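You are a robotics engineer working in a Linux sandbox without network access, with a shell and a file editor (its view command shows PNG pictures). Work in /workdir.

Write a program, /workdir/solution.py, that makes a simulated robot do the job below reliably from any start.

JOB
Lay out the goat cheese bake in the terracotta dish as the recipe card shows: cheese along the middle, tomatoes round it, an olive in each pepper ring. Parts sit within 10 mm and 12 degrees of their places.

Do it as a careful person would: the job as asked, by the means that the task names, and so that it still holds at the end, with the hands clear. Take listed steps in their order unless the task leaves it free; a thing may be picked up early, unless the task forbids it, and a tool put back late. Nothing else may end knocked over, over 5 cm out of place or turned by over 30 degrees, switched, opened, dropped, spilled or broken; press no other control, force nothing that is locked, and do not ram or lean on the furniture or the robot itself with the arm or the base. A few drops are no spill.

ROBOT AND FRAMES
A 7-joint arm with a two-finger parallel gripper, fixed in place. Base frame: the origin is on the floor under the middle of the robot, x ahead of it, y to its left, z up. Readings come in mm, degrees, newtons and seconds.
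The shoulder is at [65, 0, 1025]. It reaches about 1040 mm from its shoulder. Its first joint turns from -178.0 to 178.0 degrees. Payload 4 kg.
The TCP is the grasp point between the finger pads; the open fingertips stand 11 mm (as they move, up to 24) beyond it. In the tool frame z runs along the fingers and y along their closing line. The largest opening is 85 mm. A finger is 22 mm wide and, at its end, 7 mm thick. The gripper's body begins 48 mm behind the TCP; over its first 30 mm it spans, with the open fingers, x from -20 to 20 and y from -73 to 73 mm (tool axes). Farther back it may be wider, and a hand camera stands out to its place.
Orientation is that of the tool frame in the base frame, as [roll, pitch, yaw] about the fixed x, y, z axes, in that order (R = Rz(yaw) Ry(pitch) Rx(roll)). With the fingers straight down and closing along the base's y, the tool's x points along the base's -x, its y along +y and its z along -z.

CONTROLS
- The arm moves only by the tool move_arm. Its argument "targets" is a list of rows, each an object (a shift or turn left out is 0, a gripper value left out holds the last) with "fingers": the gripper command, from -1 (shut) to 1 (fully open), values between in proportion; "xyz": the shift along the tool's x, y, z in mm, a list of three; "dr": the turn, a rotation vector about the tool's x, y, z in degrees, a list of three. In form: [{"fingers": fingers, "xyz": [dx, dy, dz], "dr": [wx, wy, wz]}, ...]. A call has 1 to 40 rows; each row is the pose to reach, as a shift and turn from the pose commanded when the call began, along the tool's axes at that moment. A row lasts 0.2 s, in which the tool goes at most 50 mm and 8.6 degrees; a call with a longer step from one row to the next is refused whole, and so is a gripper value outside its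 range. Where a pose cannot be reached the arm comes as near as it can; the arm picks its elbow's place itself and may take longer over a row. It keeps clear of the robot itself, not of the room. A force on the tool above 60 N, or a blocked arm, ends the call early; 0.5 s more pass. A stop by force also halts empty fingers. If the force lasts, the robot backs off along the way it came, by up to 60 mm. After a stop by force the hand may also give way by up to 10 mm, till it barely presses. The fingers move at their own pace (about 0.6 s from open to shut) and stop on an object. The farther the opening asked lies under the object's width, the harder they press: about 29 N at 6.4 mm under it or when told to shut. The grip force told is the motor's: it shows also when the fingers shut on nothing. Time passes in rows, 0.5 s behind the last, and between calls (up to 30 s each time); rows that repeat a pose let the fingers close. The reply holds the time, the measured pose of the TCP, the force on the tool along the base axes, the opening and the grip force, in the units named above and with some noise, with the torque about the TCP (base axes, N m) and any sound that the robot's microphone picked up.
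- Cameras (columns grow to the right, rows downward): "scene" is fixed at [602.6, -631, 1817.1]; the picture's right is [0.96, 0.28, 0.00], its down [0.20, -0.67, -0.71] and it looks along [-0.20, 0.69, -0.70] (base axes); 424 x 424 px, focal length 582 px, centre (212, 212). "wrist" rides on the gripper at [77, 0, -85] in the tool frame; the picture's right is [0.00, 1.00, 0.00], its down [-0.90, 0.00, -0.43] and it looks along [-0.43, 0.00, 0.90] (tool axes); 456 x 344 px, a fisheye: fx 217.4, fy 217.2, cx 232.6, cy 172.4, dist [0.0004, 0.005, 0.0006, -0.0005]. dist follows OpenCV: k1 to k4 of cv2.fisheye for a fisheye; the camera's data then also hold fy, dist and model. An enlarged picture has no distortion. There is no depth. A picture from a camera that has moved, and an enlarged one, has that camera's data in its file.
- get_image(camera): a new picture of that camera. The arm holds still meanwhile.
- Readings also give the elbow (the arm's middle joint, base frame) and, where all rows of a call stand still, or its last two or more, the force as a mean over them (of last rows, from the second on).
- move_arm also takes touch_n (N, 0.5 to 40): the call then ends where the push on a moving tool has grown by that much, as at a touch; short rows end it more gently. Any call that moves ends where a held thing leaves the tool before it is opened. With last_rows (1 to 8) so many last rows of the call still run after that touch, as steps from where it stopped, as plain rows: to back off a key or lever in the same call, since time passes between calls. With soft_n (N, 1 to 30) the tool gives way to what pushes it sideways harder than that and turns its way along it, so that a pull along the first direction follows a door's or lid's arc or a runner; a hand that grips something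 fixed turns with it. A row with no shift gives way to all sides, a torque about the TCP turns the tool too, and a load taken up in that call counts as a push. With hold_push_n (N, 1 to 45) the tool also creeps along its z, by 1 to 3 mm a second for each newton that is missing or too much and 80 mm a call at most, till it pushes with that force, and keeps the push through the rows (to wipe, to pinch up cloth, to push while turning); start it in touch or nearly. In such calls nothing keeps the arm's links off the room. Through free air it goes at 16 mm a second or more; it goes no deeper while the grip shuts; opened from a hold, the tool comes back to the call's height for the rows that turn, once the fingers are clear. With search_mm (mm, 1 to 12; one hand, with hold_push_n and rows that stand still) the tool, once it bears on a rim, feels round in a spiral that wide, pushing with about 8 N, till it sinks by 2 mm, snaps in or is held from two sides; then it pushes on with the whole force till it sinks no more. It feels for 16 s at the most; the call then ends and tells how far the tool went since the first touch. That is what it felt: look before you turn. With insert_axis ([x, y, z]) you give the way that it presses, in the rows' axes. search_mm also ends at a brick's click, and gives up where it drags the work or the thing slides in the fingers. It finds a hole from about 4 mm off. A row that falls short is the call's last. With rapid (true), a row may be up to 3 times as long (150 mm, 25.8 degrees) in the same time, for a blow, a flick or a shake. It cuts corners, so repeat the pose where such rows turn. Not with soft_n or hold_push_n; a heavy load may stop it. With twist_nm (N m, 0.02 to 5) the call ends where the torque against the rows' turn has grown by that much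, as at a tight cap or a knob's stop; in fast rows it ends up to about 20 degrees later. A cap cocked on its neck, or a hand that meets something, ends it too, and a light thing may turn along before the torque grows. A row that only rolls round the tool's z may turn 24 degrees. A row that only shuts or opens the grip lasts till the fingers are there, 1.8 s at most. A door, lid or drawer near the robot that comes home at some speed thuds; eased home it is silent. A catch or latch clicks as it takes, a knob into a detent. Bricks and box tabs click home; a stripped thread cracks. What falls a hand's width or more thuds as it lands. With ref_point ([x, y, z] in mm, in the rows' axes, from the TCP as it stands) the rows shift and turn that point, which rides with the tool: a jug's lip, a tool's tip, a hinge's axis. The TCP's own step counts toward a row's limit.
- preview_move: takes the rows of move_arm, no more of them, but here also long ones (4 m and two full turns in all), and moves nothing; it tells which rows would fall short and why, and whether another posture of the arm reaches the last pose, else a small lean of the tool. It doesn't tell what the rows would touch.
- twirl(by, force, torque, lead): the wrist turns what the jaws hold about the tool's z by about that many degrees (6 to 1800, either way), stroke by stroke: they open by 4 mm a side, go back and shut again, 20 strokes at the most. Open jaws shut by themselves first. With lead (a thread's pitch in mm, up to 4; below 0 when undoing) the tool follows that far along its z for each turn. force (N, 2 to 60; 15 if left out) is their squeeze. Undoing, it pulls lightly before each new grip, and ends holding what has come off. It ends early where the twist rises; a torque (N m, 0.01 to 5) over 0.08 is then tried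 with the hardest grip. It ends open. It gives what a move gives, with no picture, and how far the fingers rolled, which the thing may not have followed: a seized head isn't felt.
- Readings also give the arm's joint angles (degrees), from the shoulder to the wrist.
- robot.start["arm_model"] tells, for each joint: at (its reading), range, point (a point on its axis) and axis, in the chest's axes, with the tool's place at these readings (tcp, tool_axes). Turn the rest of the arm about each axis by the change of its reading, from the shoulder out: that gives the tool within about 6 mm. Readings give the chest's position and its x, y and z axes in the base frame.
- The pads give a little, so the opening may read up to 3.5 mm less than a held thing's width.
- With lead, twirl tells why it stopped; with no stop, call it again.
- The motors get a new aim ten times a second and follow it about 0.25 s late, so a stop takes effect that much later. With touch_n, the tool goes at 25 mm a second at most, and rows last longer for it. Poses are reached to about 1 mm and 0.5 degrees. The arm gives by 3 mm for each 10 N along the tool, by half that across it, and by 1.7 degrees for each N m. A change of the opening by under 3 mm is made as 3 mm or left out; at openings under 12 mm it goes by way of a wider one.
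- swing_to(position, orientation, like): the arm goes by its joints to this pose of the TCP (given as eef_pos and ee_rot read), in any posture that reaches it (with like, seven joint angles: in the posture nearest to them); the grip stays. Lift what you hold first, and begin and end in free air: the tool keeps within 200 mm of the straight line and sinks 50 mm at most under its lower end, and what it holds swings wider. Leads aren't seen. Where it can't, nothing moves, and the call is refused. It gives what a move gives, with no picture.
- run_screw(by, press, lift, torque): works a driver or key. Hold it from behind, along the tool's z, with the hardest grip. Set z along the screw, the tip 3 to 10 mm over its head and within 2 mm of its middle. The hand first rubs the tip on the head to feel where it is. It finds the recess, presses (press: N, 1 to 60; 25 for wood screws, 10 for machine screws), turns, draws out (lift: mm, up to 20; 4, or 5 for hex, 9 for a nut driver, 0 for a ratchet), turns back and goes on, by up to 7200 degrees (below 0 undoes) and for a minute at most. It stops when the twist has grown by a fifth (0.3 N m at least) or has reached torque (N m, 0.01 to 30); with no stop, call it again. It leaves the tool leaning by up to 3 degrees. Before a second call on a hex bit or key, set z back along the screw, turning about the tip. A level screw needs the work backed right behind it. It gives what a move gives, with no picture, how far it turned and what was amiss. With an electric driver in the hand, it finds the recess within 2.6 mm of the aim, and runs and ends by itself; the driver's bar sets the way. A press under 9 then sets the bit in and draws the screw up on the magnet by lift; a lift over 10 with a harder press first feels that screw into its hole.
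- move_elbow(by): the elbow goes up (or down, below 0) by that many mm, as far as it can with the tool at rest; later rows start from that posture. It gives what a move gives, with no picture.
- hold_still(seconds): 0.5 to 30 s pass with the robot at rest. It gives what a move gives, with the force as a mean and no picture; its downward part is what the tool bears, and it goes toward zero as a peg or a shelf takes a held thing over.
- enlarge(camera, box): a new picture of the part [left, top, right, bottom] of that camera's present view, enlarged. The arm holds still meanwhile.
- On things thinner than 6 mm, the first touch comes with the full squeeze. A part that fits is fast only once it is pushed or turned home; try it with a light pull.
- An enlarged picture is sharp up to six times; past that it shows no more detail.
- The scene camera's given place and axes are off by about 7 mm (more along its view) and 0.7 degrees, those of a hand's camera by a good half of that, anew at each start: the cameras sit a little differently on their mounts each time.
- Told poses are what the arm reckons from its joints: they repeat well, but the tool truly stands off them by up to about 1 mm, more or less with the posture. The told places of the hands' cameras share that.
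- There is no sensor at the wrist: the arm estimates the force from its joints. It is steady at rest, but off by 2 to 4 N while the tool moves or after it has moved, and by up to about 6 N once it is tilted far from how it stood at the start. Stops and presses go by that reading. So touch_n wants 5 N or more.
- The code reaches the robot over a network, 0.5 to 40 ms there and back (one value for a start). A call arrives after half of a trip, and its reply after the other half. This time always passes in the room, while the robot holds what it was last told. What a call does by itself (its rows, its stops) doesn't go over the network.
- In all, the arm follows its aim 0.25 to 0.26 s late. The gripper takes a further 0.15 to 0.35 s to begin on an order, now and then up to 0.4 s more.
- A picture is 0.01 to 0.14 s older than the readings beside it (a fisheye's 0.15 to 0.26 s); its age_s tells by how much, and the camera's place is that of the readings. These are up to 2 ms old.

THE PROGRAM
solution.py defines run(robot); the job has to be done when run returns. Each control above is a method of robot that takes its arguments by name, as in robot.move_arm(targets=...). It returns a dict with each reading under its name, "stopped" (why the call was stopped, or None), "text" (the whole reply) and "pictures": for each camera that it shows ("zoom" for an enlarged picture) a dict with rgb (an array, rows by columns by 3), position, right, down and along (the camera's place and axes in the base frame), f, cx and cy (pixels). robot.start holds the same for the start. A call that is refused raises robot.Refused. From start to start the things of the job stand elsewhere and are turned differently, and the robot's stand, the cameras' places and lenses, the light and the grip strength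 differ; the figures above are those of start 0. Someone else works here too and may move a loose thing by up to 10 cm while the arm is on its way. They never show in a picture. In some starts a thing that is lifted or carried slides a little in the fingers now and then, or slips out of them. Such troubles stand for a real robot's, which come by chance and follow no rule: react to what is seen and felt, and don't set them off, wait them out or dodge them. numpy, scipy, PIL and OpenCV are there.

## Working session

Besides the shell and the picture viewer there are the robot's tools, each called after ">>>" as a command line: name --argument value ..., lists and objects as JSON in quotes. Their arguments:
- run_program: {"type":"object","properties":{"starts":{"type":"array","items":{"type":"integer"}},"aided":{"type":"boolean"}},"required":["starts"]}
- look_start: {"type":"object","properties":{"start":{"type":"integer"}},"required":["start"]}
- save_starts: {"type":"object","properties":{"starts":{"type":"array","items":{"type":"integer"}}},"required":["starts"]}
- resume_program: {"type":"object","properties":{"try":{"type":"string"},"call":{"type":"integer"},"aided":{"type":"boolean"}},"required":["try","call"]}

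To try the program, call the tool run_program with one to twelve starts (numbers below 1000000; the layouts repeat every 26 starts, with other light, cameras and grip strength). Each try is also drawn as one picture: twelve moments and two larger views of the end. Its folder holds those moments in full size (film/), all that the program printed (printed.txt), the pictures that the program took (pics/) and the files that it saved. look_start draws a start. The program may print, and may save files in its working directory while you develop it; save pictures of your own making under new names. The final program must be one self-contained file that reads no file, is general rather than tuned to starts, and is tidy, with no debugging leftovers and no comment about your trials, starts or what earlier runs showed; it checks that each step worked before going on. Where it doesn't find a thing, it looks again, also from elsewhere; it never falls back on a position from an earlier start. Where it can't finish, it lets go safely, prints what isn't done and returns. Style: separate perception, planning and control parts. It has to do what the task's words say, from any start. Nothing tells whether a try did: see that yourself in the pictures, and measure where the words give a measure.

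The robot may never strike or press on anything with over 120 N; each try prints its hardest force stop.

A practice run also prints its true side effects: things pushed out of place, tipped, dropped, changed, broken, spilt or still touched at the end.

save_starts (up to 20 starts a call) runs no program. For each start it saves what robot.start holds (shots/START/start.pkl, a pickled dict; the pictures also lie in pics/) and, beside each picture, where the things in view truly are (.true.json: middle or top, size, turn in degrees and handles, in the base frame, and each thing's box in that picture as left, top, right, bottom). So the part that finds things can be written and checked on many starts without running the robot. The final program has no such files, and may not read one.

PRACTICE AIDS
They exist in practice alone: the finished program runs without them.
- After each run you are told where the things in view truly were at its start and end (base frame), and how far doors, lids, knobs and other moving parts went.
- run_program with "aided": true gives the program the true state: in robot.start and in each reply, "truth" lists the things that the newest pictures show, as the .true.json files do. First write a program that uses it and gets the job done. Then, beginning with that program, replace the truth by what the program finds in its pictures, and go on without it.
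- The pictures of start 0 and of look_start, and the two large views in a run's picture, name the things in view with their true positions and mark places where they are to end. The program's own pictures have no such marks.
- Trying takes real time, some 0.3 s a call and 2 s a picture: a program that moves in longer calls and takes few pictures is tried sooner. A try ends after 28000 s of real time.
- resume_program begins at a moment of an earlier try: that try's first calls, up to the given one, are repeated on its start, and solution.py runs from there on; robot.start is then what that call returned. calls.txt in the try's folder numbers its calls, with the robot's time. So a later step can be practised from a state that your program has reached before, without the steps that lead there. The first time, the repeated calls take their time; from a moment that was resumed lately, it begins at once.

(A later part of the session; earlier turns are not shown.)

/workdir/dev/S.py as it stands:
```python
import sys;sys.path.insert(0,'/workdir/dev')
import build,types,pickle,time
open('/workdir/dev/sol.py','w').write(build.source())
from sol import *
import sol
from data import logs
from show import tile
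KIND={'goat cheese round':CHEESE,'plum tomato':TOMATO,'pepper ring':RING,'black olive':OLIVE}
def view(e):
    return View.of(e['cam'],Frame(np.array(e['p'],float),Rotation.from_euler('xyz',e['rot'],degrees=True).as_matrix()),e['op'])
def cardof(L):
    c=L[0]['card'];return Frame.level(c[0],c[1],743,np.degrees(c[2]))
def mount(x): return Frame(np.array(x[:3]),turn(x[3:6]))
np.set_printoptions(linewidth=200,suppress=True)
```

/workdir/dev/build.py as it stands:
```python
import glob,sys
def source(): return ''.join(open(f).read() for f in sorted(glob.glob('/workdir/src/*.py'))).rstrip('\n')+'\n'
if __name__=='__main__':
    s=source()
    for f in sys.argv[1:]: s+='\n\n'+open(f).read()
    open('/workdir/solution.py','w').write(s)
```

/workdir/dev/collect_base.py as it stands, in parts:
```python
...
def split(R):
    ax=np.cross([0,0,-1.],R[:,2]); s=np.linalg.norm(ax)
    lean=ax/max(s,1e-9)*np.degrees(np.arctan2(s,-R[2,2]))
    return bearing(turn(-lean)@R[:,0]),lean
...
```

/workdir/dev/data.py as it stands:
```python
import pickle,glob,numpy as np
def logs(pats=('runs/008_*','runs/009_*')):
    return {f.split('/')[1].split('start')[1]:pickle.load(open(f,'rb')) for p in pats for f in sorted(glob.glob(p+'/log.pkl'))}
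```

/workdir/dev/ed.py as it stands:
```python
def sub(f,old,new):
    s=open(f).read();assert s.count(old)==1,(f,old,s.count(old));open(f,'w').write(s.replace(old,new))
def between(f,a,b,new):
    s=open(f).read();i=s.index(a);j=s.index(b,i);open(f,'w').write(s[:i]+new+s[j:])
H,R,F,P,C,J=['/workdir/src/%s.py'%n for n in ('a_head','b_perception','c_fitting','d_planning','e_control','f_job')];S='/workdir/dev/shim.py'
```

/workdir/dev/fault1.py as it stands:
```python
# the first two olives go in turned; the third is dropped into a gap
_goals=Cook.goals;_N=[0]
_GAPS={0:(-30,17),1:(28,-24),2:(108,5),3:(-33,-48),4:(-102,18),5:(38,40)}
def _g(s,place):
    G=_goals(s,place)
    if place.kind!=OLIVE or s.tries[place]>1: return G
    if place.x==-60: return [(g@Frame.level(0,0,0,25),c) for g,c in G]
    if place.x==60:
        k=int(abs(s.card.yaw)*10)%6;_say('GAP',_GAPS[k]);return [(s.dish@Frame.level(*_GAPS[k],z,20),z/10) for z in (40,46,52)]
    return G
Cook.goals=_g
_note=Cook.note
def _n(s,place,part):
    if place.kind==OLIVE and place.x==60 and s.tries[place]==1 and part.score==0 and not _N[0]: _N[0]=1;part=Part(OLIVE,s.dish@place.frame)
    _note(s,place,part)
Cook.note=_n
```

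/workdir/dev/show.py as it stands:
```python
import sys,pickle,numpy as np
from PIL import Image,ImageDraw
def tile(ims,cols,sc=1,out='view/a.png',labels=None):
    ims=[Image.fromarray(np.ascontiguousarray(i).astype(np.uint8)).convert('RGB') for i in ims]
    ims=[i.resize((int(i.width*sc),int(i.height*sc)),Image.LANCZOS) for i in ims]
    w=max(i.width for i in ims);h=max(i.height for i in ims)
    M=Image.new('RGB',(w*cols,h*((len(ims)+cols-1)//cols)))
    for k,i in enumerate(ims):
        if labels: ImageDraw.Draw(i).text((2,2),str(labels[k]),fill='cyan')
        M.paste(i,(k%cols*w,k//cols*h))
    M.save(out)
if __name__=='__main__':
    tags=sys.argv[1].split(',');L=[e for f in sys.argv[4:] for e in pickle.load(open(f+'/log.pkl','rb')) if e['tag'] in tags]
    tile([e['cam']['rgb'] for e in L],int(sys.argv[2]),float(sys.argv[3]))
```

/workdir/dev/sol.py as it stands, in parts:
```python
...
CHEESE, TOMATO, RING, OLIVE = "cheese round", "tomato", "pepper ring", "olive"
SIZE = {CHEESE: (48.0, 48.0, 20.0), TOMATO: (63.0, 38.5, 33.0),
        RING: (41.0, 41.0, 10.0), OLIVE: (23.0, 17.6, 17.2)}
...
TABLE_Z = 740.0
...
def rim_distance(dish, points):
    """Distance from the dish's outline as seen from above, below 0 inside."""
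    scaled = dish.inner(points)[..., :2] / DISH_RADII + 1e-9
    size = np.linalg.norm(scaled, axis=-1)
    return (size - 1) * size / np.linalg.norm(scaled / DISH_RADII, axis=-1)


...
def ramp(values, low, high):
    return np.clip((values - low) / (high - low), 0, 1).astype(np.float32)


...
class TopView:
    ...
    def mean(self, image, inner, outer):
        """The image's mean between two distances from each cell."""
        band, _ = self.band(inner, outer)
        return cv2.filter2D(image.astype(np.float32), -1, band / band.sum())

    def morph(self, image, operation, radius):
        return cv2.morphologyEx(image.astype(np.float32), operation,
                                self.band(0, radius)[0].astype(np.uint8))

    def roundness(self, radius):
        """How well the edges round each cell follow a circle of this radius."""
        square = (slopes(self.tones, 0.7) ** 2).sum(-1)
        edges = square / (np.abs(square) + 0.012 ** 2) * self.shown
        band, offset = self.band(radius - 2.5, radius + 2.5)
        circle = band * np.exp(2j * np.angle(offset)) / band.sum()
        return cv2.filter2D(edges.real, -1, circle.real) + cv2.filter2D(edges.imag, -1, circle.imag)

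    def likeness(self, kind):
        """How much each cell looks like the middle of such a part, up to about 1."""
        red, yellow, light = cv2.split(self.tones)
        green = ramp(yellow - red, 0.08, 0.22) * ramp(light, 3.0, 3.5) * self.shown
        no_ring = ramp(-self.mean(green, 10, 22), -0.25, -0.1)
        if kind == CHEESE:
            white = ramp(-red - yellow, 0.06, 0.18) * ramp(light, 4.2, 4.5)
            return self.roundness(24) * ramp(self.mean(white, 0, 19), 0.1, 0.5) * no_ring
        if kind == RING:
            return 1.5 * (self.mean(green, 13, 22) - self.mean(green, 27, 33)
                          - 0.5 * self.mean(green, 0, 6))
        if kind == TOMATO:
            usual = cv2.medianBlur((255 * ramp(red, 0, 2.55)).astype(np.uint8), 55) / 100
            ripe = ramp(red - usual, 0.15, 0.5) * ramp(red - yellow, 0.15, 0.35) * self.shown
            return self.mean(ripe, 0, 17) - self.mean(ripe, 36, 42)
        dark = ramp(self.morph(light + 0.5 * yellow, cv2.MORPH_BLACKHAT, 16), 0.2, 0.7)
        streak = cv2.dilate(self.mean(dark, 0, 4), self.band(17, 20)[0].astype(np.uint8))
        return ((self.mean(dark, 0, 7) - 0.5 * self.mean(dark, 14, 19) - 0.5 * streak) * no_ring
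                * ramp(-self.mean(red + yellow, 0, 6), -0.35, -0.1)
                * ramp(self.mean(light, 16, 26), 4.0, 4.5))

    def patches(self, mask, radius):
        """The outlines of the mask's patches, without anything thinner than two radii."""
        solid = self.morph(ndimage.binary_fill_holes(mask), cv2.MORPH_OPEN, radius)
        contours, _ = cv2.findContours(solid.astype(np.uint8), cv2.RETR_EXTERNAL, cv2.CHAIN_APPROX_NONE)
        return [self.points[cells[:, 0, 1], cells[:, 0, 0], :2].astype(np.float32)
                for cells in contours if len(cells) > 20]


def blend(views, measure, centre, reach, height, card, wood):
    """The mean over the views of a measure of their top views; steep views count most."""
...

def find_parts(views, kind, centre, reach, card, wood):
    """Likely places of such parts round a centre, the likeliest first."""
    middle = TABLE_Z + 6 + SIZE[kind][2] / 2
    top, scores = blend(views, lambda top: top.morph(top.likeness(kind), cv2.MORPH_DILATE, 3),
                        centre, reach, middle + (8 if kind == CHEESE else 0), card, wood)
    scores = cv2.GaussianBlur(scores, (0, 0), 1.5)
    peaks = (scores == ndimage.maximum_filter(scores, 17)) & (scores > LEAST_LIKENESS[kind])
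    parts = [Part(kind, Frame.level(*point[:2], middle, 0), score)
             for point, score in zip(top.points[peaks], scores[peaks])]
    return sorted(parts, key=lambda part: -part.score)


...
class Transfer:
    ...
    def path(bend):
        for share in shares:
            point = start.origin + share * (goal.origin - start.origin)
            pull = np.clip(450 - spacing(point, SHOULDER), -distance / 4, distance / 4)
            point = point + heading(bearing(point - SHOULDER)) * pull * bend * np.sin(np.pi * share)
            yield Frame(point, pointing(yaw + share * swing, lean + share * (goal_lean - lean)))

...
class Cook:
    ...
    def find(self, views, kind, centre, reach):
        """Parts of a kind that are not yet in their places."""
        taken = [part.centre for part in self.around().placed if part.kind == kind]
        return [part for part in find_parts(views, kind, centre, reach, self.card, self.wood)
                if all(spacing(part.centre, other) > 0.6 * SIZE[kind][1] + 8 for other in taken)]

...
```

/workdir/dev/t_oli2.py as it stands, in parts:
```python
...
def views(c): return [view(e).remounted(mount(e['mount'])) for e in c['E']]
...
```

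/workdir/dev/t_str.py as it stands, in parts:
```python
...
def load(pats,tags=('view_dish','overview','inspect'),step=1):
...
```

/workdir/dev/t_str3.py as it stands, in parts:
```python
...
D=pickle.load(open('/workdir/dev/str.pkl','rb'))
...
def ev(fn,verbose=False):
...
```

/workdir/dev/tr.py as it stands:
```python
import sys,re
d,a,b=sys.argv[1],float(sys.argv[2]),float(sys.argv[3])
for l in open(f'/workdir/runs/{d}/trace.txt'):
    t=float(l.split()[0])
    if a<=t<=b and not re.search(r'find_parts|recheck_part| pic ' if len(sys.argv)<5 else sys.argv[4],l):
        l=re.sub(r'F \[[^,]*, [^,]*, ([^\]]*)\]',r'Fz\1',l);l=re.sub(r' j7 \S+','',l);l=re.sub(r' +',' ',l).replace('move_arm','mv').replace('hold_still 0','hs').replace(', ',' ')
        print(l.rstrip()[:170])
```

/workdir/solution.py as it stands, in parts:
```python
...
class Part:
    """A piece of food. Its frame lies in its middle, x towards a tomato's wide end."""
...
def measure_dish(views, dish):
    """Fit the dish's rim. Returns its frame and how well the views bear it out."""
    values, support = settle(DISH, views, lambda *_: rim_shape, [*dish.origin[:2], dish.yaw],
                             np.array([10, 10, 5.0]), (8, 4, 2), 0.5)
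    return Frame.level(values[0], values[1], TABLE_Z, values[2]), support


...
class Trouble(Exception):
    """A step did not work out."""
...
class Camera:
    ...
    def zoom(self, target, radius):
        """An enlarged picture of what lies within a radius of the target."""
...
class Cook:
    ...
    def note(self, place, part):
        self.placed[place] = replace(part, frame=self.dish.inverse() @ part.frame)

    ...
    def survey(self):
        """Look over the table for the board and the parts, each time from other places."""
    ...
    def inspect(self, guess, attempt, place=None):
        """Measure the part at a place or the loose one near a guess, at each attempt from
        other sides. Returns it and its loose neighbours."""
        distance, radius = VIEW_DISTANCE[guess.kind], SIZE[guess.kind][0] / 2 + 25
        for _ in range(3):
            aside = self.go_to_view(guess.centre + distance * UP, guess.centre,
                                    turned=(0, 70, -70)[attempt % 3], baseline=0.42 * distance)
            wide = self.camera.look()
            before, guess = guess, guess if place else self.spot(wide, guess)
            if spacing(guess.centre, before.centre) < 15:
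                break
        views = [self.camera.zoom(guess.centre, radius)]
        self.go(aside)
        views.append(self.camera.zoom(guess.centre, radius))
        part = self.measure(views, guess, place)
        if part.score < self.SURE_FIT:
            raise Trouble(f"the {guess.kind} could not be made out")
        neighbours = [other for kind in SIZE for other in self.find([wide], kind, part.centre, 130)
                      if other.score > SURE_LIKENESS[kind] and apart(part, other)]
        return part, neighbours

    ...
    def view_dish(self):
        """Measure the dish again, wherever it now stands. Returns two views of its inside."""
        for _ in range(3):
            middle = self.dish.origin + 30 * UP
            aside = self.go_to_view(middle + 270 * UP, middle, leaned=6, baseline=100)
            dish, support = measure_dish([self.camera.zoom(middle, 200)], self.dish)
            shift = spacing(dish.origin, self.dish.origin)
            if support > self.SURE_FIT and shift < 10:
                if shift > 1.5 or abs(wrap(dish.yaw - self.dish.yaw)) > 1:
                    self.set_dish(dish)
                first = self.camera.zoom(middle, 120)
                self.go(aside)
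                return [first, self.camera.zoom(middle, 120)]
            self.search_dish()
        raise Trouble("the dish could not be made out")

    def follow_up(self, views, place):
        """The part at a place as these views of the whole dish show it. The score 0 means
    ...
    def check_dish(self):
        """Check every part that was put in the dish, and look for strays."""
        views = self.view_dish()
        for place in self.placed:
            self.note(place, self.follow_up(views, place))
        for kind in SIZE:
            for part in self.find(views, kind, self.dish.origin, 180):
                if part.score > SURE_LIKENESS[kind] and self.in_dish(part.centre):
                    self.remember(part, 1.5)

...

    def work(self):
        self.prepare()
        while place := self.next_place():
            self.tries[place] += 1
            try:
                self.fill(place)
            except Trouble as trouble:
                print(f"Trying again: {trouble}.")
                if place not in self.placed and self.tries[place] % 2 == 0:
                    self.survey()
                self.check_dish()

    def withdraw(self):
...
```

View /workdir/view/a.png

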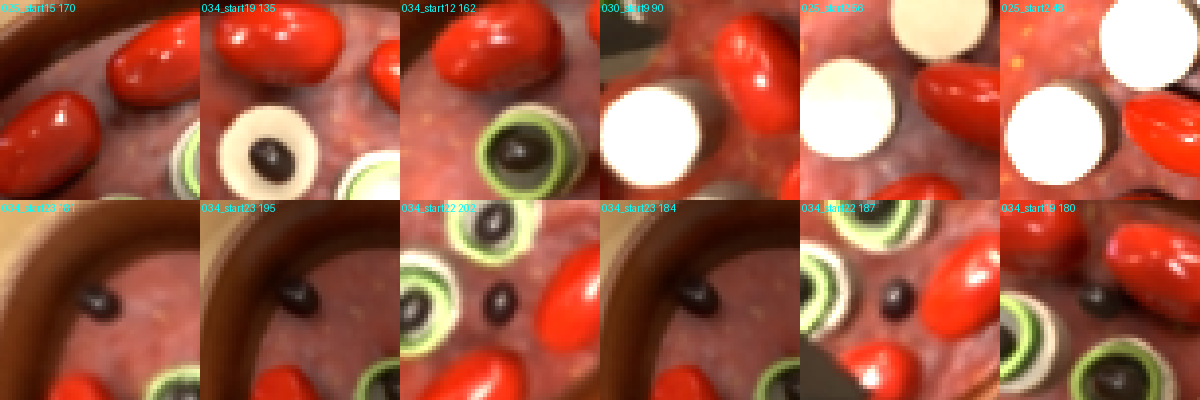

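```bash
cd /workdir; cat > dev/t_str5.py <<'E'
import sys;sys.path.insert(0,'/workdir/dev')
from t_str3 import *
import t_str3
t_str3.D=D[:]
def mk(a,lo,hi,r0,r1,op,sur):
    def f(top):
        red,yellow,light=cv2.split(top.tones)
        b=light+a*red
        if op: b=top.morph(b,cv2.MORPH_OPEN,op)
        dull=ramp(-b,-hi,-lo)*ramp(-red,-r1,-r0)*ramp(red-yellow,0.05,0.2)
        return (top.mean(dull,0,7)-top.mean(dull,13,18))*(ramp(top.mean(ramp(red,0.1,0.25),12,20),0.15,0.4) if sur else 1)
    f.__name__=str((a,lo,hi,r0,r1,op,sur));return f
if __name__=='__main__':
  for p in eval(sys.argv[1]): ev(mk(*p),len(sys.argv)>2)
E
python3 dev/t_str5.py "[(1,3.7,4.1,.1,.25,4,1),(1,3.8,4.2,.1,.25,4,1),(2,3.8,4.2,.15,.3,4,1),(2,3.8,4.3,.05,.2,4,1)]" > /tmp/a & python3 dev/t_str5.py "[(1,3.7,4.1,.1,.25,4,0),(1,3.6,4.0,.15,.3,4,1),(3,3.8,4.3,.15,.3,4,1),(3,3.8,4.3,.15,.3,5,0)]"; wait; cat /tmp/a
```

```text
(1, 3.7, 4.1, 0.1, 0.25, 4, 0) pos 99 [0.08 0.19 0.38 0.61] neg 846 [0.63 0.43 0.4  0.29 0.13]
(1, 3.6, 4.0, 0.15, 0.3, 4, 1) pos 99 [0.03 0.12 0.33 0.61] neg 846 [0.47 0.39 0.31 0.16 0.05]
(3, 3.8, 4.3, 0.15, 0.3, 4, 1) pos 99 [0.17 0.21 0.36 0.61] neg 846 [0.41 0.36 0.29 0.17 0.06]
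(3, 3.8, 4.3, 0.15, 0.3, 5, 0) pos 99 [0.17 0.22 0.37 0.61] neg 846 [0.65 0.52 0.44 0.32 0.15]
(1, 3.7, 4.1, 0.1, 0.25, 4, 1) pos 99 [0.08 0.19 0.38 0.61] neg 846 [0.39 0.34 0.26 0.16 0.06]
(1, 3.8, 4.2, 0.1, 0.25, 4, 1) pos 99 [0.21 0.29 0.49 0.64] neg 846 [0.55 0.39 0.32 0.22 0.09]
(2, 3.8, 4.2, 0.15, 0.3, 4, 1) pos 99 [0.09 0.2  0.4  0.67] neg 846 [0.51 0.41 0.34 0.2  0.07]
(2, 3.8, 4.3, 0.05, 0.2, 4, 1) pos 99 [0.16 0.22 0.33 0.52] neg 846 [0.33 0.27 0.22 0.16 0.06]
```

```bash
cd /workdir; cat > dev/t_str6.py <<'E'
import sys;sys.path.insert(0,'/workdir/dev')
from t_str3 import *
def mk(a,lo,hi,rlo,rhi,ab,sur):
    def f(top):
        red,yellow,light=cv2.split(top.tones)
        b=top.morph(light+a*red,cv2.MORPH_OPEN,4)
        # darker than its surroundings on (nearly) all sides
        drop=top.morph(b,cv2.MORPH_BLACKHAT,14)
        dull=ramp(drop,lo,hi)*ramp(-red,-rhi,-rlo)*ramp(red-yellow,0.05,0.2)*ramp(-b,-ab-.4,-ab)
        return (top.mean(dull,0,7)-top.mean(dull,13,18))*(ramp(top.mean(ramp(red,0.1,0.25),12,20),0.15,0.4) if sur else 1)
    f.__name__=str((a,lo,hi,rlo,rhi,ab,sur));return f
def mk2(a,lo,hi,rlo,rhi,q0,q1):
    def f(top):
        red,yellow,light=cv2.split(top.tones)
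        b=top.morph(light+a*red,cv2.MORPH_OPEN,4)
        dull=ramp(-b,-hi,-lo)*ramp(-red,-rhi,-rlo)*ramp(red-yellow,0.05,0.2)
        return (top.mean(dull,0,7)-top.mean(dull,13,18))*ramp(top.mean(ramp(red,0.1,0.25),12,20),0.15,0.4)*ramp(top.roundness(10),q0,q1)
    f.__name__='R'+str((a,lo,hi,rlo,rhi,q0,q1));return f
for p in eval(sys.argv[1]): ev(p,len(sys.argv)>2)
E
python3 dev/t_str6.py "[mk(1,.15,.5,.1,.3,4.0,1),mk(1,.2,.6,.1,.3,4.1,1),mk(2,.2,.6,.15,.35,4.0,1)]" > /tmp/a & python3 dev/t_str6.py "[mk2(1,3.9,4.4,.1,.3,.2,.5),mk2(1,4.0,4.4,.15,.3,.3,.6),mk2(2,4.0,4.5,.15,.3,.2,.6)]"; wait; cat /tmp/a
```

```text
R(1, 3.9, 4.4, 0.1, 0.3, 0.2, 0.5) pos 99 [0.38 0.47 0.53 0.66] neg 846 [0.54 0.24 0.15 0.08 0.02]
R(1, 4.0, 4.4, 0.15, 0.3, 0.3, 0.6) pos 99 [0.21 0.43 0.55 0.68] neg 846 [0.37 0.19 0.12 0.05 0.01]
R(2, 4.0, 4.5, 0.15, 0.3, 0.2, 0.6) pos 99 [0.34 0.45 0.54 0.67] neg 846 [0.41 0.19 0.12 0.05 0.01]
(1, 0.15, 0.5, 0.1, 0.3, 4.0, 1) pos 99 [0.39 0.52 0.61 0.68] neg 846 [0.49 0.42 0.35 0.28 0.15]
(1, 0.2, 0.6, 0.1, 0.3, 4.1, 1) pos 99 [0.36 0.49 0.56 0.66] neg 846 [0.52 0.4  0.38 0.3  0.15]
(2, 0.2, 0.6, 0.15, 0.35, 4.0, 1) pos 99 [0.42 0.5  0.65 0.76] neg 846 [0.51 0.41 0.37 0.28 0.12]
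```

```bash
cd /workdir; cat > dev/t_str6.py <<'E'
import sys;sys.path.insert(0,'/workdir/dev')
from t_str3 import *
def mk(a,lo,hi,q0,q1,m0,m1,sur,op=4):
    def f(top):
        red,yellow,light=cv2.split(top.tones)
        b=light+a*red
        if op: b=top.morph(b,cv2.MORPH_OPEN,op)
        dull=ramp(-b,-hi,-lo)*ramp(-red,-.3,-.15)*ramp(red-yellow,0.05,0.2)
        s=ramp(top.mean(red,12,20),0.0,0.15) if sur else 1
        return ramp(top.mean(dull,0,7)-top.mean(dull,13,18),m0,m1)*s*ramp(top.roundness(10),q0,q1)
    f.__name__='R'+str((a,lo,hi,q0,q1,m0,m1,sur,op));return f
for p in eval(sys.argv[1]): ev(p,len(sys.argv)>2)
E
python3 dev/t_str6.py "[mk(1,4,4.4,.2,.5,.1,.5,1),mk(1,4,4.4,.2,.5,.1,.5,0),mk(1,4.1,4.5,.2,.5,.1,.5,1,0)]" > /tmp/a & python3 dev/t_str6.py "[mk(2,4,4.5,.2,.5,.15,.5,1)]" v; wait; cat /tmp/a
```

```text
R(1, 4, 4.4, 0.2, 0.5, 0.1, 0.5, 1, 4) pos 99 [0.54 0.79 0.87 0.91] neg 846 [0.82 0.59 0.37 0.16 0.01]
R(1, 4, 4.4, 0.2, 0.5, 0.1, 0.5, 0, 4) pos 99 [0.54 0.79 0.87 0.91] neg 846 [0.82 0.59 0.42 0.31 0.09]
R(1, 4.1, 4.5, 0.2, 0.5, 0.1, 0.5, 1, 0) pos 99 [0.54 0.78 0.84 0.89] neg 846 [0.82 0.69 0.47 0.27 0.03]Traceback (most recent call last):
  File "/workdir/dev/t_str6.py", line 2, in <module>
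    from t_str3 import *
  File "/workdir/dev/t_str3.py", line 2, in <module>
    from S import *
  File "/workdir/dev/S.py", line 8, in <module>
    KIND={'goat cheese round':CHEESE,'plum tomato':TOMATO,'pepper ring':RING,'black olive':OLIVE}
                              ^^^^^^
NameError: name 'CHEESE' is not defined
```

```bash
cd /workdir; python3 - <<'E'
s=open('dev/S.py').read()
s=s.replace("open('/workdir/dev/sol.py','w').write(build.source())","if open('/workdir/dev/sol.py').read()!=build.source(): open('/workdir/dev/sol.py','w').write(build.source())")
open('dev/S.py','w').write(s)
E
python3 dev/S.py; python3 dev/t_str6.py "[mk(1,4,4.4,.2,.55,.2,.6,1),mk(2,4,4.5,.2,.55,.2,.6,1)]" > /tmp/a & python3 dev/t_str6.py "[mk(1.5,4,4.4,.2,.5,.2,.55,1)]" v; wait; cat /tmp/a
```

```text
R(1.5, 4, 4.4, 0.2, 0.5, 0.2, 0.55, 1, 4) pos 99 [0.54 0.77 0.85 0.89] neg 846 [0.7  0.4  0.26 0.06 0.  ]
  P (np.float64(0.5407976326050159), '034_start19', 190, 'view_dish')
  P (np.float64(0.594242366877807), '034_start19', 180, 'inspect')
  P (np.float64(0.7319436385281703), '034_start22', 187, 'overview')
  P (np.float64(0.7691804787056767), '034_start22', 222, 'overview')
  P (np.float64(0.7699937813781516), '034_start23', 177, 'view_dish')
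  P (np.float64(0.772261693873057), '034_start23', 164, 'view_dish')
  P (np.float64(0.7754079096794996), '034_start22', 204, 'overview')
  P (np.float64(0.7783308748252489), '034_start22', 186, 'overview')
  N (np.float64(0.6984995759074424), '034_start23', 170, 'inspect', [-47.0, -76.0])
  N (np.float64(0.6556431528265478), '030_start6', 144, 'inspect', [39.0, 46.0])
  N (np.float64(0.6007927511724805), '034_start21', 170, 'inspect', [31.0, -78.0])
  N (np.float64(0.4622823946458533), '030_start14', 146, 'view_dish', [38.0, -87.0])
  N (np.float64(0.3992729665103626), '034_start23', 144, 'view_dish', [-51.0, -81.0])
  N (np.float64(0.3869571690220912), '030_start14', 112, 'view_dish', [38.0, -87.0])
  N (np.float64(0.36291378843882816), '034_start23', 114, 'view_dish', [-49.0, -80.0])
  N (np.float64(0.35158140473412663), '034_start23', 155, 'view_dish', [-49.0, -80.0])
  N (np.float64(0.3373579998441302), '034_start23', 166, 'view_dish', [-49.0, -80.0])
  N (np.float64(0.3247020707506119), '030_start6', 132, 'view_dish', [-51.0, -82.0])
  N (np.float64(0.31721975098464206), '030_start14', 104, 'view_dish', [38.0, -87.0])
  N (np.float64(0.29898500830102814), '030_start8', 140, 'inspect', [69.0, -37.0])
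R(1, 4, 4.4, 0.2, 0.55, 0.2, 0.6, 1, 4) pos 99 [0.46 0.73 0.83 0.88] neg 846 [0.75 0.36 0.27 0.08 0.  ]
R(2, 4, 4.5, 0.2, 0.55, 0.2, 0.6, 1, 4) pos 99 [0.46 0.71 0.81 0.87] neg 846 [0.6  0.28 0.18 0.04 0.  ]
```

```bash
cd /workdir/dev; python3 - <<'E'
from ed import *
sub(R,'''                * ramp(self.mean(light, 16, 26), 4.0, 4.5))
''','''                * ramp(self.mean(light, 16, 26), 4.0, 4.5))

    def blackness(self):
        """How much each cell looks like the middle of an olive that lies in the sauce."""
        red, yellow, light = cv2.split(self.tones)
        black = (ramp(-self.morph(light + 1.7 * red, cv2.MORPH_OPEN, 4), -4.45, -4.0)
                 * ramp(-red, -0.3, -0.15) * ramp(red - yellow, 0.05, 0.2))
        return (ramp(self.mean(black, 0, 7) - self.mean(black, 13, 18), 0.2, 0.55)
                * ramp(self.roundness(10), 0.2, 0.5) * ramp(self.mean(red, 12, 20), 0, 0.15))
''')
between(R,'def find_parts(','    scores = cv2.GaussianBlur(scores','''def find_parts(views, kind, centre, reach, card, wood, dish):
    """Likely places of such parts round a centre, the likeliest first."""
    def likeness(top):
        scores = top.likeness(kind)
        if kind == OLIVE:
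            scores = np.maximum(scores, top.blackness() * (rim_distance(dish, top.points) < -8))
        return top.morph(scores, cv2.MORPH_DILATE, 3)

    middle = TABLE_Z + 6 + SIZE[kind][2] / 2
    height = middle + (8 if kind == CHEESE else 0)
    top, scores = blend(views, likeness, centre, reach, height, card, wood)
''')
sub(J,'''        return [part for part in find_parts(views, kind, centre, reach, self.card, self.wood)
                if all(''','''        found = find_parts(views, kind, centre, reach, self.card, self.wood, self.dish)
        return [part for part in found
                if all(''')
E
cd ..; grep -h -c . /dev/null; grep -H 'TROUBLE' runs/0{23,24,25,26,27,28,29,30,31,32,34}_*/trace.txt | grep -v 'made out\|lies where\|was found' | sed 's/runs.//; s/.trace.txt//' | cut -c1-130; grep -H 'END worst' runs/0{23,24,25,30}_*/trace.txt | sed 's/runs.//; s/.trace.txt//' | grep 't[0-9]*/[0-9]*r'
```

```text
0
025_start0: 466.4 TROUBLE no room or reach to move the pepper ring
025_start0: 478.3 TROUBLE no room or reach to move the pepper ring
025_start0: 490.1 TROUBLE no room or reach to move the pepper ring
025_start0: 697.0 TROUBLE the fingers did not get hold of the olive
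025_start1: 217.0 TROUBLE the tomato slipped out
025_start1: 242.1 TROUBLE the fingers did not get hold of the tomato
025_start1: 270.4 TROUBLE the fingers did not get hold of the tomato
025_start1: 280.9 TROUBLE no room or reach to move the tomato
025_start1: 292.3 TROUBLE no room or reach to move the tomato
025_start1: 302.9 TROUBLE no room or reach to move the tomato
025_start1: 314.1 TROUBLE no room or reach to move the tomato
025_start1: 326.1 TROUBLE no room or reach to move the tomato
025_start1: 340.6 TROUBLE no room or reach to move the tomato
025_start1: 352.1 TROUBLE no room or reach to move the tomato
025_start1: 363.4 TROUBLE no room or reach to move the tomato
025_start1: 373.9 TROUBLE no room or reach to move the tomato
025_start1: 387.7 TROUBLE no room or reach to move the tomato
025_start1: 400.1 TROUBLE no room or reach to move the tomato
025_start1: 411.4 TROUBLE no room or reach to move the tomato
025_start1: 420.3 TROUBLE no room or reach to move the tomato
025_start1: 429.1 TROUBLE no room or reach to move the tomato
025_start1: 438.6 TROUBLE no room or reach to move the tomato
025_start1: 447.9 TROUBLE no room or reach to move the tomato
025_start1: 456.9 TROUBLE no room or reach to move the tomato
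025_start1: 469.9 TROUBLE no room or reach to move the tomato
025_start1: 479.1 TROUBLE no room or reach to move the tomato
025_start1: 488.4 TROUBLE no room or reach to move the tomato
025_start1: 497.2 TROUBLE no room or reach to move the tomato
025_start1: 506.6 TROUBLE no room or reach to move the tomato
025_start1: 515.6 TROUBLE no room or reach to move the tomato
025_start1: 524.6 TROUBLE no room or reach to move the tomato
025_start1: 534.0 TROUBLE no room or reach to move the tomato
025_start1: 542.8 TROUBLE no room or reach to move the tomato
025_start1: 557.1 TROUBLE no room or reach to move the tomato
025_start1: 570.6 TROUBLE no room or reach to move the tomato
025_start1: 583.2 TROUBLE no room or reach to move the tomato
025_start1: 602.2 TROUBLE no room or reach to move the tomato
025_start1: 614.7 TROUBLE no room or reach to move the tomato
025_start1: 632.0 TROUBLE no room or reach to move the tomato
025_start1: 645.0 TROUBLE no room or reach to move the tomato
025_start1: 659.4 TROUBLE no room or reach to move the tomato
025_start1: 672.5 TROUBLE no room or reach to move the tomato
025_start1: 686.3 TROUBLE no room or reach to move the tomato
025_start1: 700.0 TROUBLE no room or reach to move the tomato
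025_start1: 713.9 TROUBLE no room or reach to move the tomato
025_start1: 727.7 TROUBLE no room or reach to move the tomato
025_start1: 740.8 TROUBLE no room or reach to move the tomato
025_start1: 753.2 TROUBLE no room or reach to move the tomato
025_start1: 765.3 TROUBLE no room or reach to move the tomato
025_start1: 777.8 TROUBLE no room or reach to move the tomato
025_start1: 790.0 TROUBLE no room or reach to move the tomato
025_start1: 800.9 TROUBLE no room or reach to move the tomato
025_start1: 812.6 TROUBLE no room or reach to move the tomato
025_start1: 824.7 TROUBLE no room or reach to move the tomato
025_start1: 837.4 TROUBLE no room or reach to move the tomato
025_start1: 850.2 TROUBLE no room or reach to move the tomato
025_start1: 862.3 TROUBLE no room or reach to move the tomato
025_start1: 874.5 TROUBLE no room or reach to move the tomato
025_start1: 887.1 TROUBLE no room or reach to move the tomato
025_start1: 898.9 TROUBLE no room or reach to move the tomato
025_start1: 911.0 TROUBLE no room or reach to move the tomato
025_start1: 920.2 TROUBLE no room or reach to move the tomato
025_start1: 929.6 TROUBLE no room or reach to move the tomato
025_start1: 938.9 TROUBLE no room or reach to move the tomato
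025_start1: 948.1 TROUBLE no room or reach to move the tomato
025_start1: 957.3 TROUBLE no room or reach to move the tomato
025_start1: 966.2 TROUBLE no room or reach to move the tomato
025_start1: 975.5 TROUBLE no room or reach to move the tomato
025_start1: 984.9 TROUBLE no room or reach to move the tomato
025_start1: 994.4 TROUBLE no room or reach to move the tomato
025_start1:1007.5 TROUBLE no room or reach to move the tomato
025_start1:1021.4 TROUBLE no room or reach to move the tomato
025_start1:1035.6 TROUBLE no room or reach to move the tomato
025_start1:1049.5 TROUBLE no room or reach to move the tomato
025_start15: 307.4 TROUBLE the tomato has moved
025_start15: 525.6 TROUBLE no room or reach to move the pepper ring
025_start15: 543.7 TROUBLE no room or reach to move the pepper ring
025_start2: 220.0 TROUBLE stopped on the way: stopped in row 18: the held thing left the tool; the commanded pose is now the measu
025_start2: 246.0 TROUBLE the fingers did not get hold of the tomato
025_start20: 485.2 TROUBLE no room or reach to move the pepper ring
025_start20: 501.6 TROUBLE no room or reach to move the pepper ring
025_start20: 518.3 TROUBLE no room or reach to move the pepper ring
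025_start20: 534.9 TROUBLE no room or reach to move the pepper ring
025_start20: 551.1 TROUBLE no room or reach to move the pepper ring
025_start20: 567.4 TROUBLE no room or reach to move the pepper ring
025_start20: 583.6 TROUBLE no room or reach to move the pepper ring
025_start20: 601.2 TROUBLE no room or reach to move the pepper ring
025_start20: 617.8 TROUBLE no room or reach to move the pepper ring
025_start20: 634.2 TROUBLE no room or reach to move the pepper ring
025_start20: 651.0 TROUBLE no room or reach to move the pepper ring
025_start20: 667.2 TROUBLE no room or reach to move the pepper ring
025_start20: 693.4 TROUBLE the fingers did not get hold of the pepper ring
025_start20: 706.1 TROUBLE no room or reach to move the pepper ring
025_start3: 108.3 TROUBLE stopped on the way: stopped in row 7: the held thing left the tool; the commanded pose is now the measur
025_start3: 473.1 TROUBLE the pepper ring has moved
025_start7:  70.6 TROUBLE the fingers did not get hold of the cheese round
025_start7: 472.1 TROUBLE no room or reach to move the pepper ring
025_start7: 484.3 TROUBLE no room or reach to move the pepper ring
025_start7: 496.8 TROUBLE no room or reach to move the pepper ring
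025_start7: 509.1 TROUBLE no room or reach to move the pepper ring
025_start7: 522.0 TROUBLE no room or reach to move the pepper ring
025_start7: 534.8 TROUBLE no room or reach to move the pepper ring
025_start7: 546.8 TROUBLE no room or reach to move the pepper ring
025_start7: 559.5 TROUBLE no room or reach to move the pepper ring
025_start7: 572.0 TROUBLE no room or reach to move the pepper ring
025_start7: 584.6 TROUBLE no room or reach to move the pepper ring
025_start7: 596.4 TROUBLE no room or reach to move the pepper ring
025_start7: 609.0 TROUBLE no room or reach to move the pepper ring
025_start7: 621.5 TROUBLE no room or reach to move the pepper ring
025_start7: 634.5 TROUBLE no room or reach to move the pepper ring
030_start1: 105.1 TROUBLE the fingers did not get hold of the cheese round
030_start10: 308.4 TROUBLE the tomato slipped out
030_start12: 110.1 TROUBLE the arm did not get there
030_start12: 208.0 TROUBLE the fingers did not get hold of the cheese round
030_start13: 142.4 TROUBLE the cheese round slipped out
030_start13: 284.3 TROUBLE the tomato has moved
030_start14: 141.7 TROUBLE the fingers did not get hold of the cheese round
030_start16: 657.2 TROUBLE the fingers did not get hold of the olive
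030_start16: 781.1 TROUBLE the fingers did not get hold of the olive
030_start16: 813.0 TROUBLE the fingers did not get hold of the olive
030_start16: 903.9 TROUBLE the olive slipped out
030_start16: 931.6 TROUBLE the olive slipped out
030_start16: 957.0 TROUBLE the fingers did not get hold of the olive
030_start4: 210.8 TROUBLE the tomato has moved
030_start6: 573.8 TROUBLE stopped on the way: stopped in row 8: the held thing left the tool; the commanded pose is now the measur
030_start8: 103.0 TROUBLE the fingers did not get hold of the cheese round
030_start8: 134.7 TROUBLE stopped on the way: stopped in row 6: the held thing left the tool; the commanded pose is now the measur
030_start8: 685.6 TROUBLE the fingers did not get hold of the olive
030_start9: 665.0 TROUBLE the fingers did not get hold of the olive
034_start12:  93.9 TROUBLE stopped on the way: stopped in row 8: the held thing left the tool; the commanded pose is now the measu
034_start12: 770.8 TROUBLE stopped on the way: stopped in row 16: the held thing left the tool; the commanded pose is now the meas
034_start17: 206.2 TROUBLE the tomato slipped out
034_start17: 235.8 TROUBLE the fingers did not get hold of the tomato
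034_start17: 433.2 TROUBLE the fingers did not get hold of the tomato
034_start17:1695.4 TROUBLE the fingers did not get hold of the tomato
034_start17:2843.5 TROUBLE the olive at (60, 0) in the dish is not there
034_start19: 406.2 TROUBLE the tomato has moved
034_start19: 824.5 TROUBLE the olive at (60, 0) in the dish is not there
034_start21: 756.5 TROUBLE the olive at (60, 0) in the dish is not there
034_start22: 365.1 TROUBLE the tomato slipped out
034_start22: 834.0 TROUBLE the olive at (60, 0) in the dish is not there
034_start23: 783.9 TROUBLE the olive at (60, 0) in the dish is not theregrep: runs/026_*/trace.txt: No such file or directory
grep: runs/031_*/trace.txt: No such file or directory
grep: runs/032_*/trace.txt: No such file or directory
```

```bash
cd /workdir; for a in "025_start1 210 232" "025_start2 214 236" "030_start10 300 325" "034_start22 358 382" "034_start17 200 222" "034_start12 764 790"; do set -- $a; echo == $1; python3 dev/tr.py $1 $2 $3 | grep -E 'HELD|TROUBLE|measure_part' | cut -c1-150 | tail -5; done
```

```text
== 025_start1
 217.0 TROUBLE the tomato slipped out
 225.6 measure_part tomato [268.4 592.5 765. ] yaw 35 tilt 0 sc 0.59 | err [-1.6 -1.5 -3. ] dyaw -2 truetilt 1
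== 025_start2
 220.0 TROUBLE stopped on the way: stopped in row 18: the held thing left the tool; the commanded pose is now the measured one
 225.9 measure_part cheese [351.2 493.6 761. ] yaw -0 tilt 0 sc 0.64 | err [-0.8 0.6 0. ] dyaw 0 truetilt 0
 225.9 measure_part tomato [333.4 593.6 767.1] yaw -24 tilt 0 sc 0.48 | err [-0.6 -0.4 -0.9] dyaw 1 truetilt 0
 230.3 measure_part tomato [370.1 536.7 768. ] yaw 22 tilt 0 sc 0.61 | err [ 1.1 -2.3 -3. ] dyaw -1 truetilt 64
== 030_start10
 300.6 #186 mv 3 [147.5 735.1 779.3] Fz1.3 op 35.7/33.1 g 7.5 HELD [ 1. -0.4 19.6] yaw 0 tilt 1
 301.6 #187 hs [147.5 735.1 779.3] Fz1.3 op 35.7/33.1 g 7.1 HELD [ 1. -0.4 19.6] yaw 0 tilt 1
 303.1 #188 mv 5 [147.0 735.0 787.6] Fz-0.8 op 35.7/33.1 g 6.8 HELD [ 1.6 -0.2 19. ] yaw 0 tilt 1
 308.4 TROUBLE the tomato slipped out
 320.6 measure_part tomato [150.6 731.3 760.5] yaw 36 tilt 0 sc 0.55 | err [-2.4 -0.7 0.5] dyaw -6 truetilt 0
== 034_start22
 369.9 measure_part cheese [342.4 257. 761.3] yaw 0 tilt 0 sc 0.57 | err [ 1.4 -1. 0.3] dyaw 0 truetilt 0
 369.9 measure_part tomato [331.5 348.8 767.8] yaw -31 tilt 0 sc 0.54 | err [ 1.5 -1.2 -0.2] dyaw -0 truetilt 0
 369.9 measure_part tomato [433.9 239.4 767.8] yaw -64 tilt 0 sc 0.50 | err [ 0.9 -0.6 -0.2] dyaw -1 truetilt 0
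 369.9 measure_part tomato [388.4 298.1 767.8] yaw -47 tilt 0 sc 0.53 | err [ 1.4 -0.9 -0.2] dyaw -0 truetilt 0
 378.7 measure_part tomato [236.7 489.5 760.5] yaw 17 tilt 0 sc 0.59 | err [ 1.7 1.5 -0.5] dyaw 0 truetilt 117
== 034_start17
 206.2 TROUBLE the tomato slipped out
 218.4 measure_part tomato [ 41.9 671.8 760.5] yaw -138 tilt 0 sc 0.47 | err [-1.1 -0.2 0.5] dyaw 170 truetilt 1
== 034_start12
 770.8 TROUBLE stopped on the way: stopped in row 16: the held thing left the tool; the commanded pose is now the measured one
 779.8 measure_part olive [ 431. -108.8 748.6] yaw 101 tilt 0 sc 0.70 | err [0. 0.2 0.6] dyaw 0 truetilt 143
```

```bash
cd /workdir; grep -H 'END worst' runs/0{25,30,34}_*/trace.txt | sed 's/runs.//; s/.trace.txt:[ 0-9.]*END worst//; s/ [cp][0-9]*\/[0-9]*\b//g' | cut -c1-120; python3 - <<'E'
import json,glob
for s in range(26):
    T=json.load(open(f'/workdir/shots/{s}/pics/000_scene.true.json')) if glob.glob(f'/workdir/shots/{s}/pics/000_scene.true.json') else None
    if s==0: print(type(T), (T if isinstance(T,list) else T.get('things'))[1])
    T=T if isinstance(T,list) else T['things']
    r=[(t['name'][:7],t['tilt']) for t in T if t.get('tilt',0)>6 and ('oliv' in t['name'] or 'tomato' in t['name'])]
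    if r: print(s,r)
E
```

```text
030_start1 3.2 4.0 : t3/0 t2/1 t1/0 t2/1 t3/3 t2/1 o2/3 o1/4 o1/2
030_start10 4.5 5.5 : t2/2 t3/5 t1/0 t4/6 t3/0 t3/0 o1/3 o2/3 o0/1
030_start11 3.3 3.5 : t2/4 t2/0 t1/1 t3/2 t2/0 t2/0 o3/1 o1/1 o1/0
030_start12 3.2 5.0 : t3/1 t3/2 t1/0 t2/0 t1/0 t1/0 o1/5 o1/3 o3/4
030_start13 4.5 5.0 : t2/2 t3/2 t2/0 t3/2 t3/2 t3/2 o4/5 o4/1 o4/0
030_start14 4.3 5.0 : t2/0 t1/0 t1/1 t1/0 t1/0 t2/0 o1/5 o2/3 o0/0
030_start16 10.7 6.0 : t3/0 t3/2 t3/1 t2/4 t3/2 t1/2 o11/6 o1/2 o4/4
030_start4 2.9 4.0 : t2/0 t3/1 t2/3 t2/0 t1/2 t2/0 o1/1 o1/4 o1/3
030_start5 4.6 5.0 : t3/2 t2/2 t2/1 t1/0 t0/2 t1/0 o1/3 o0/5 o2/4
030_start6 3.3 4.0 : t2/2 t3/2 t2/1 t2/2 t3/2 t3/1 o3/2 o3/2r82 o2/4
030_start8 3.7 2.0 : t2/2 t2/0 t2/1 t4/2 t2/2 t3/1 o1/2 o1/2 o2/1
030_start9 7.1 7.0 : t3/2 t3/0 t1/1 t3/1 t3/3 t2/1 o1/2 o1/1 o7/7
034_start12 3.6 180.0 :180r180 t4/2 t3/2 t1/1 t3/2 t2/0 t4/0 o1/5 o4/5 o2/6r143
034_start17 105.4 33.5 : t2/0 t4/0 t2/1 t3/0 t105/34 t74/16 o3/2 o3/3 o57/3
034_start19 58.7 5.0 : t4/0 t3/0 t2/0 t2/0 t2/0 t1/0 o2/5 o1/3 o59/3
034_start21 52.3 13.0 : t2/4 t2/2 t1/0 t3/0 t3/0 t1/0 o4/7 o2/4 o52/13
034_start22 59.3 3.0 : t3/0 t4/0 t1/0 t5/0 t6/2r117 t2/0 o2/2 o1/3 o59/3
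034_start23 61.8 5.0 : t2/0 t3/0 t1/1 t1/2 t2/0 t2/0 o3/5 o2/2 o62/2
<class 'dict'> {'name': 'plum tomato', 'centre': [-31.0, 642.0, 760.0], 'size': [63.0, 39.0, 33.0], 'yaw': 48.0, 'tilt': 0, 'foot_top_z': [744.0, 777.0], 'box': [123, 130, 143, 144]}
0 [('black o', 125), ('black o', 19)]
2 [('black o', 104)]
7 [('black o', 53)]
15 [('black o', 75)]
20 [('black o', 125)]
```

```bash
cd /workdir/dev; python3 - <<'E'
from ed import *
sub(J,'''        """Measure the dish again, wherever it now stands. Returns two views of its inside."""''','''        """Measure the dish again, wherever it now stands. Returns a view of all of it and
        two closer ones of its inside."""''')
sub(J,'''            dish, support = measure_dish([self.camera.zoom(middle, 200)], self.dish)
''','''            whole = self.camera.zoom(middle, 200)
            dish, support = measure_dish([whole], self.dish)
''')
sub(J,"return [first, self.camera.zoom(middle, 120)]","return [whole, first, self.camera.zoom(middle, 120)]")
sub(J,"self.note(place, self.follow_up(views, place))","self.note(place, self.follow_up(views[1:], place))")
sub(J,'''        if part.score < self.SURE_FIT:
            raise Trouble(f"the {guess.kind} could not be made out")''','''        if part.score < (self.SURE_FIT if attempt < 3 else self.FAINT_FIT):
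            raise Trouble(f"the {guess.kind} could not be made out")''')
sub(J,'''                if place not in self.placed and self.tries[place] % 2 == 0:
                    self.survey()
                self.check_dish()
''','''                self.look_again(place)
''')
sub(J,'''    def work(self):
''','''    def look_again(self, place):
        """After a setback: look for the missing part on the table, now and then in its very
        place, where it may have fallen, and see what has become of the dish."""
        if place not in self.placed and self.tries[place] % 2 == 0:
            self.survey()
        if place not in self.placed and self.tries[place] % 5 == 0:
            self.note(place, Part(place.kind, self.dish @ place.frame))
        self.check_dish()

    def work(self):
''')
E
cd ..; python3 dev/build.py dev/shim.py dev/fault1.py; python3 -c "import ast;ast.parse(open('/workdir/solution.py').read())"
```

```text
(no output)
```

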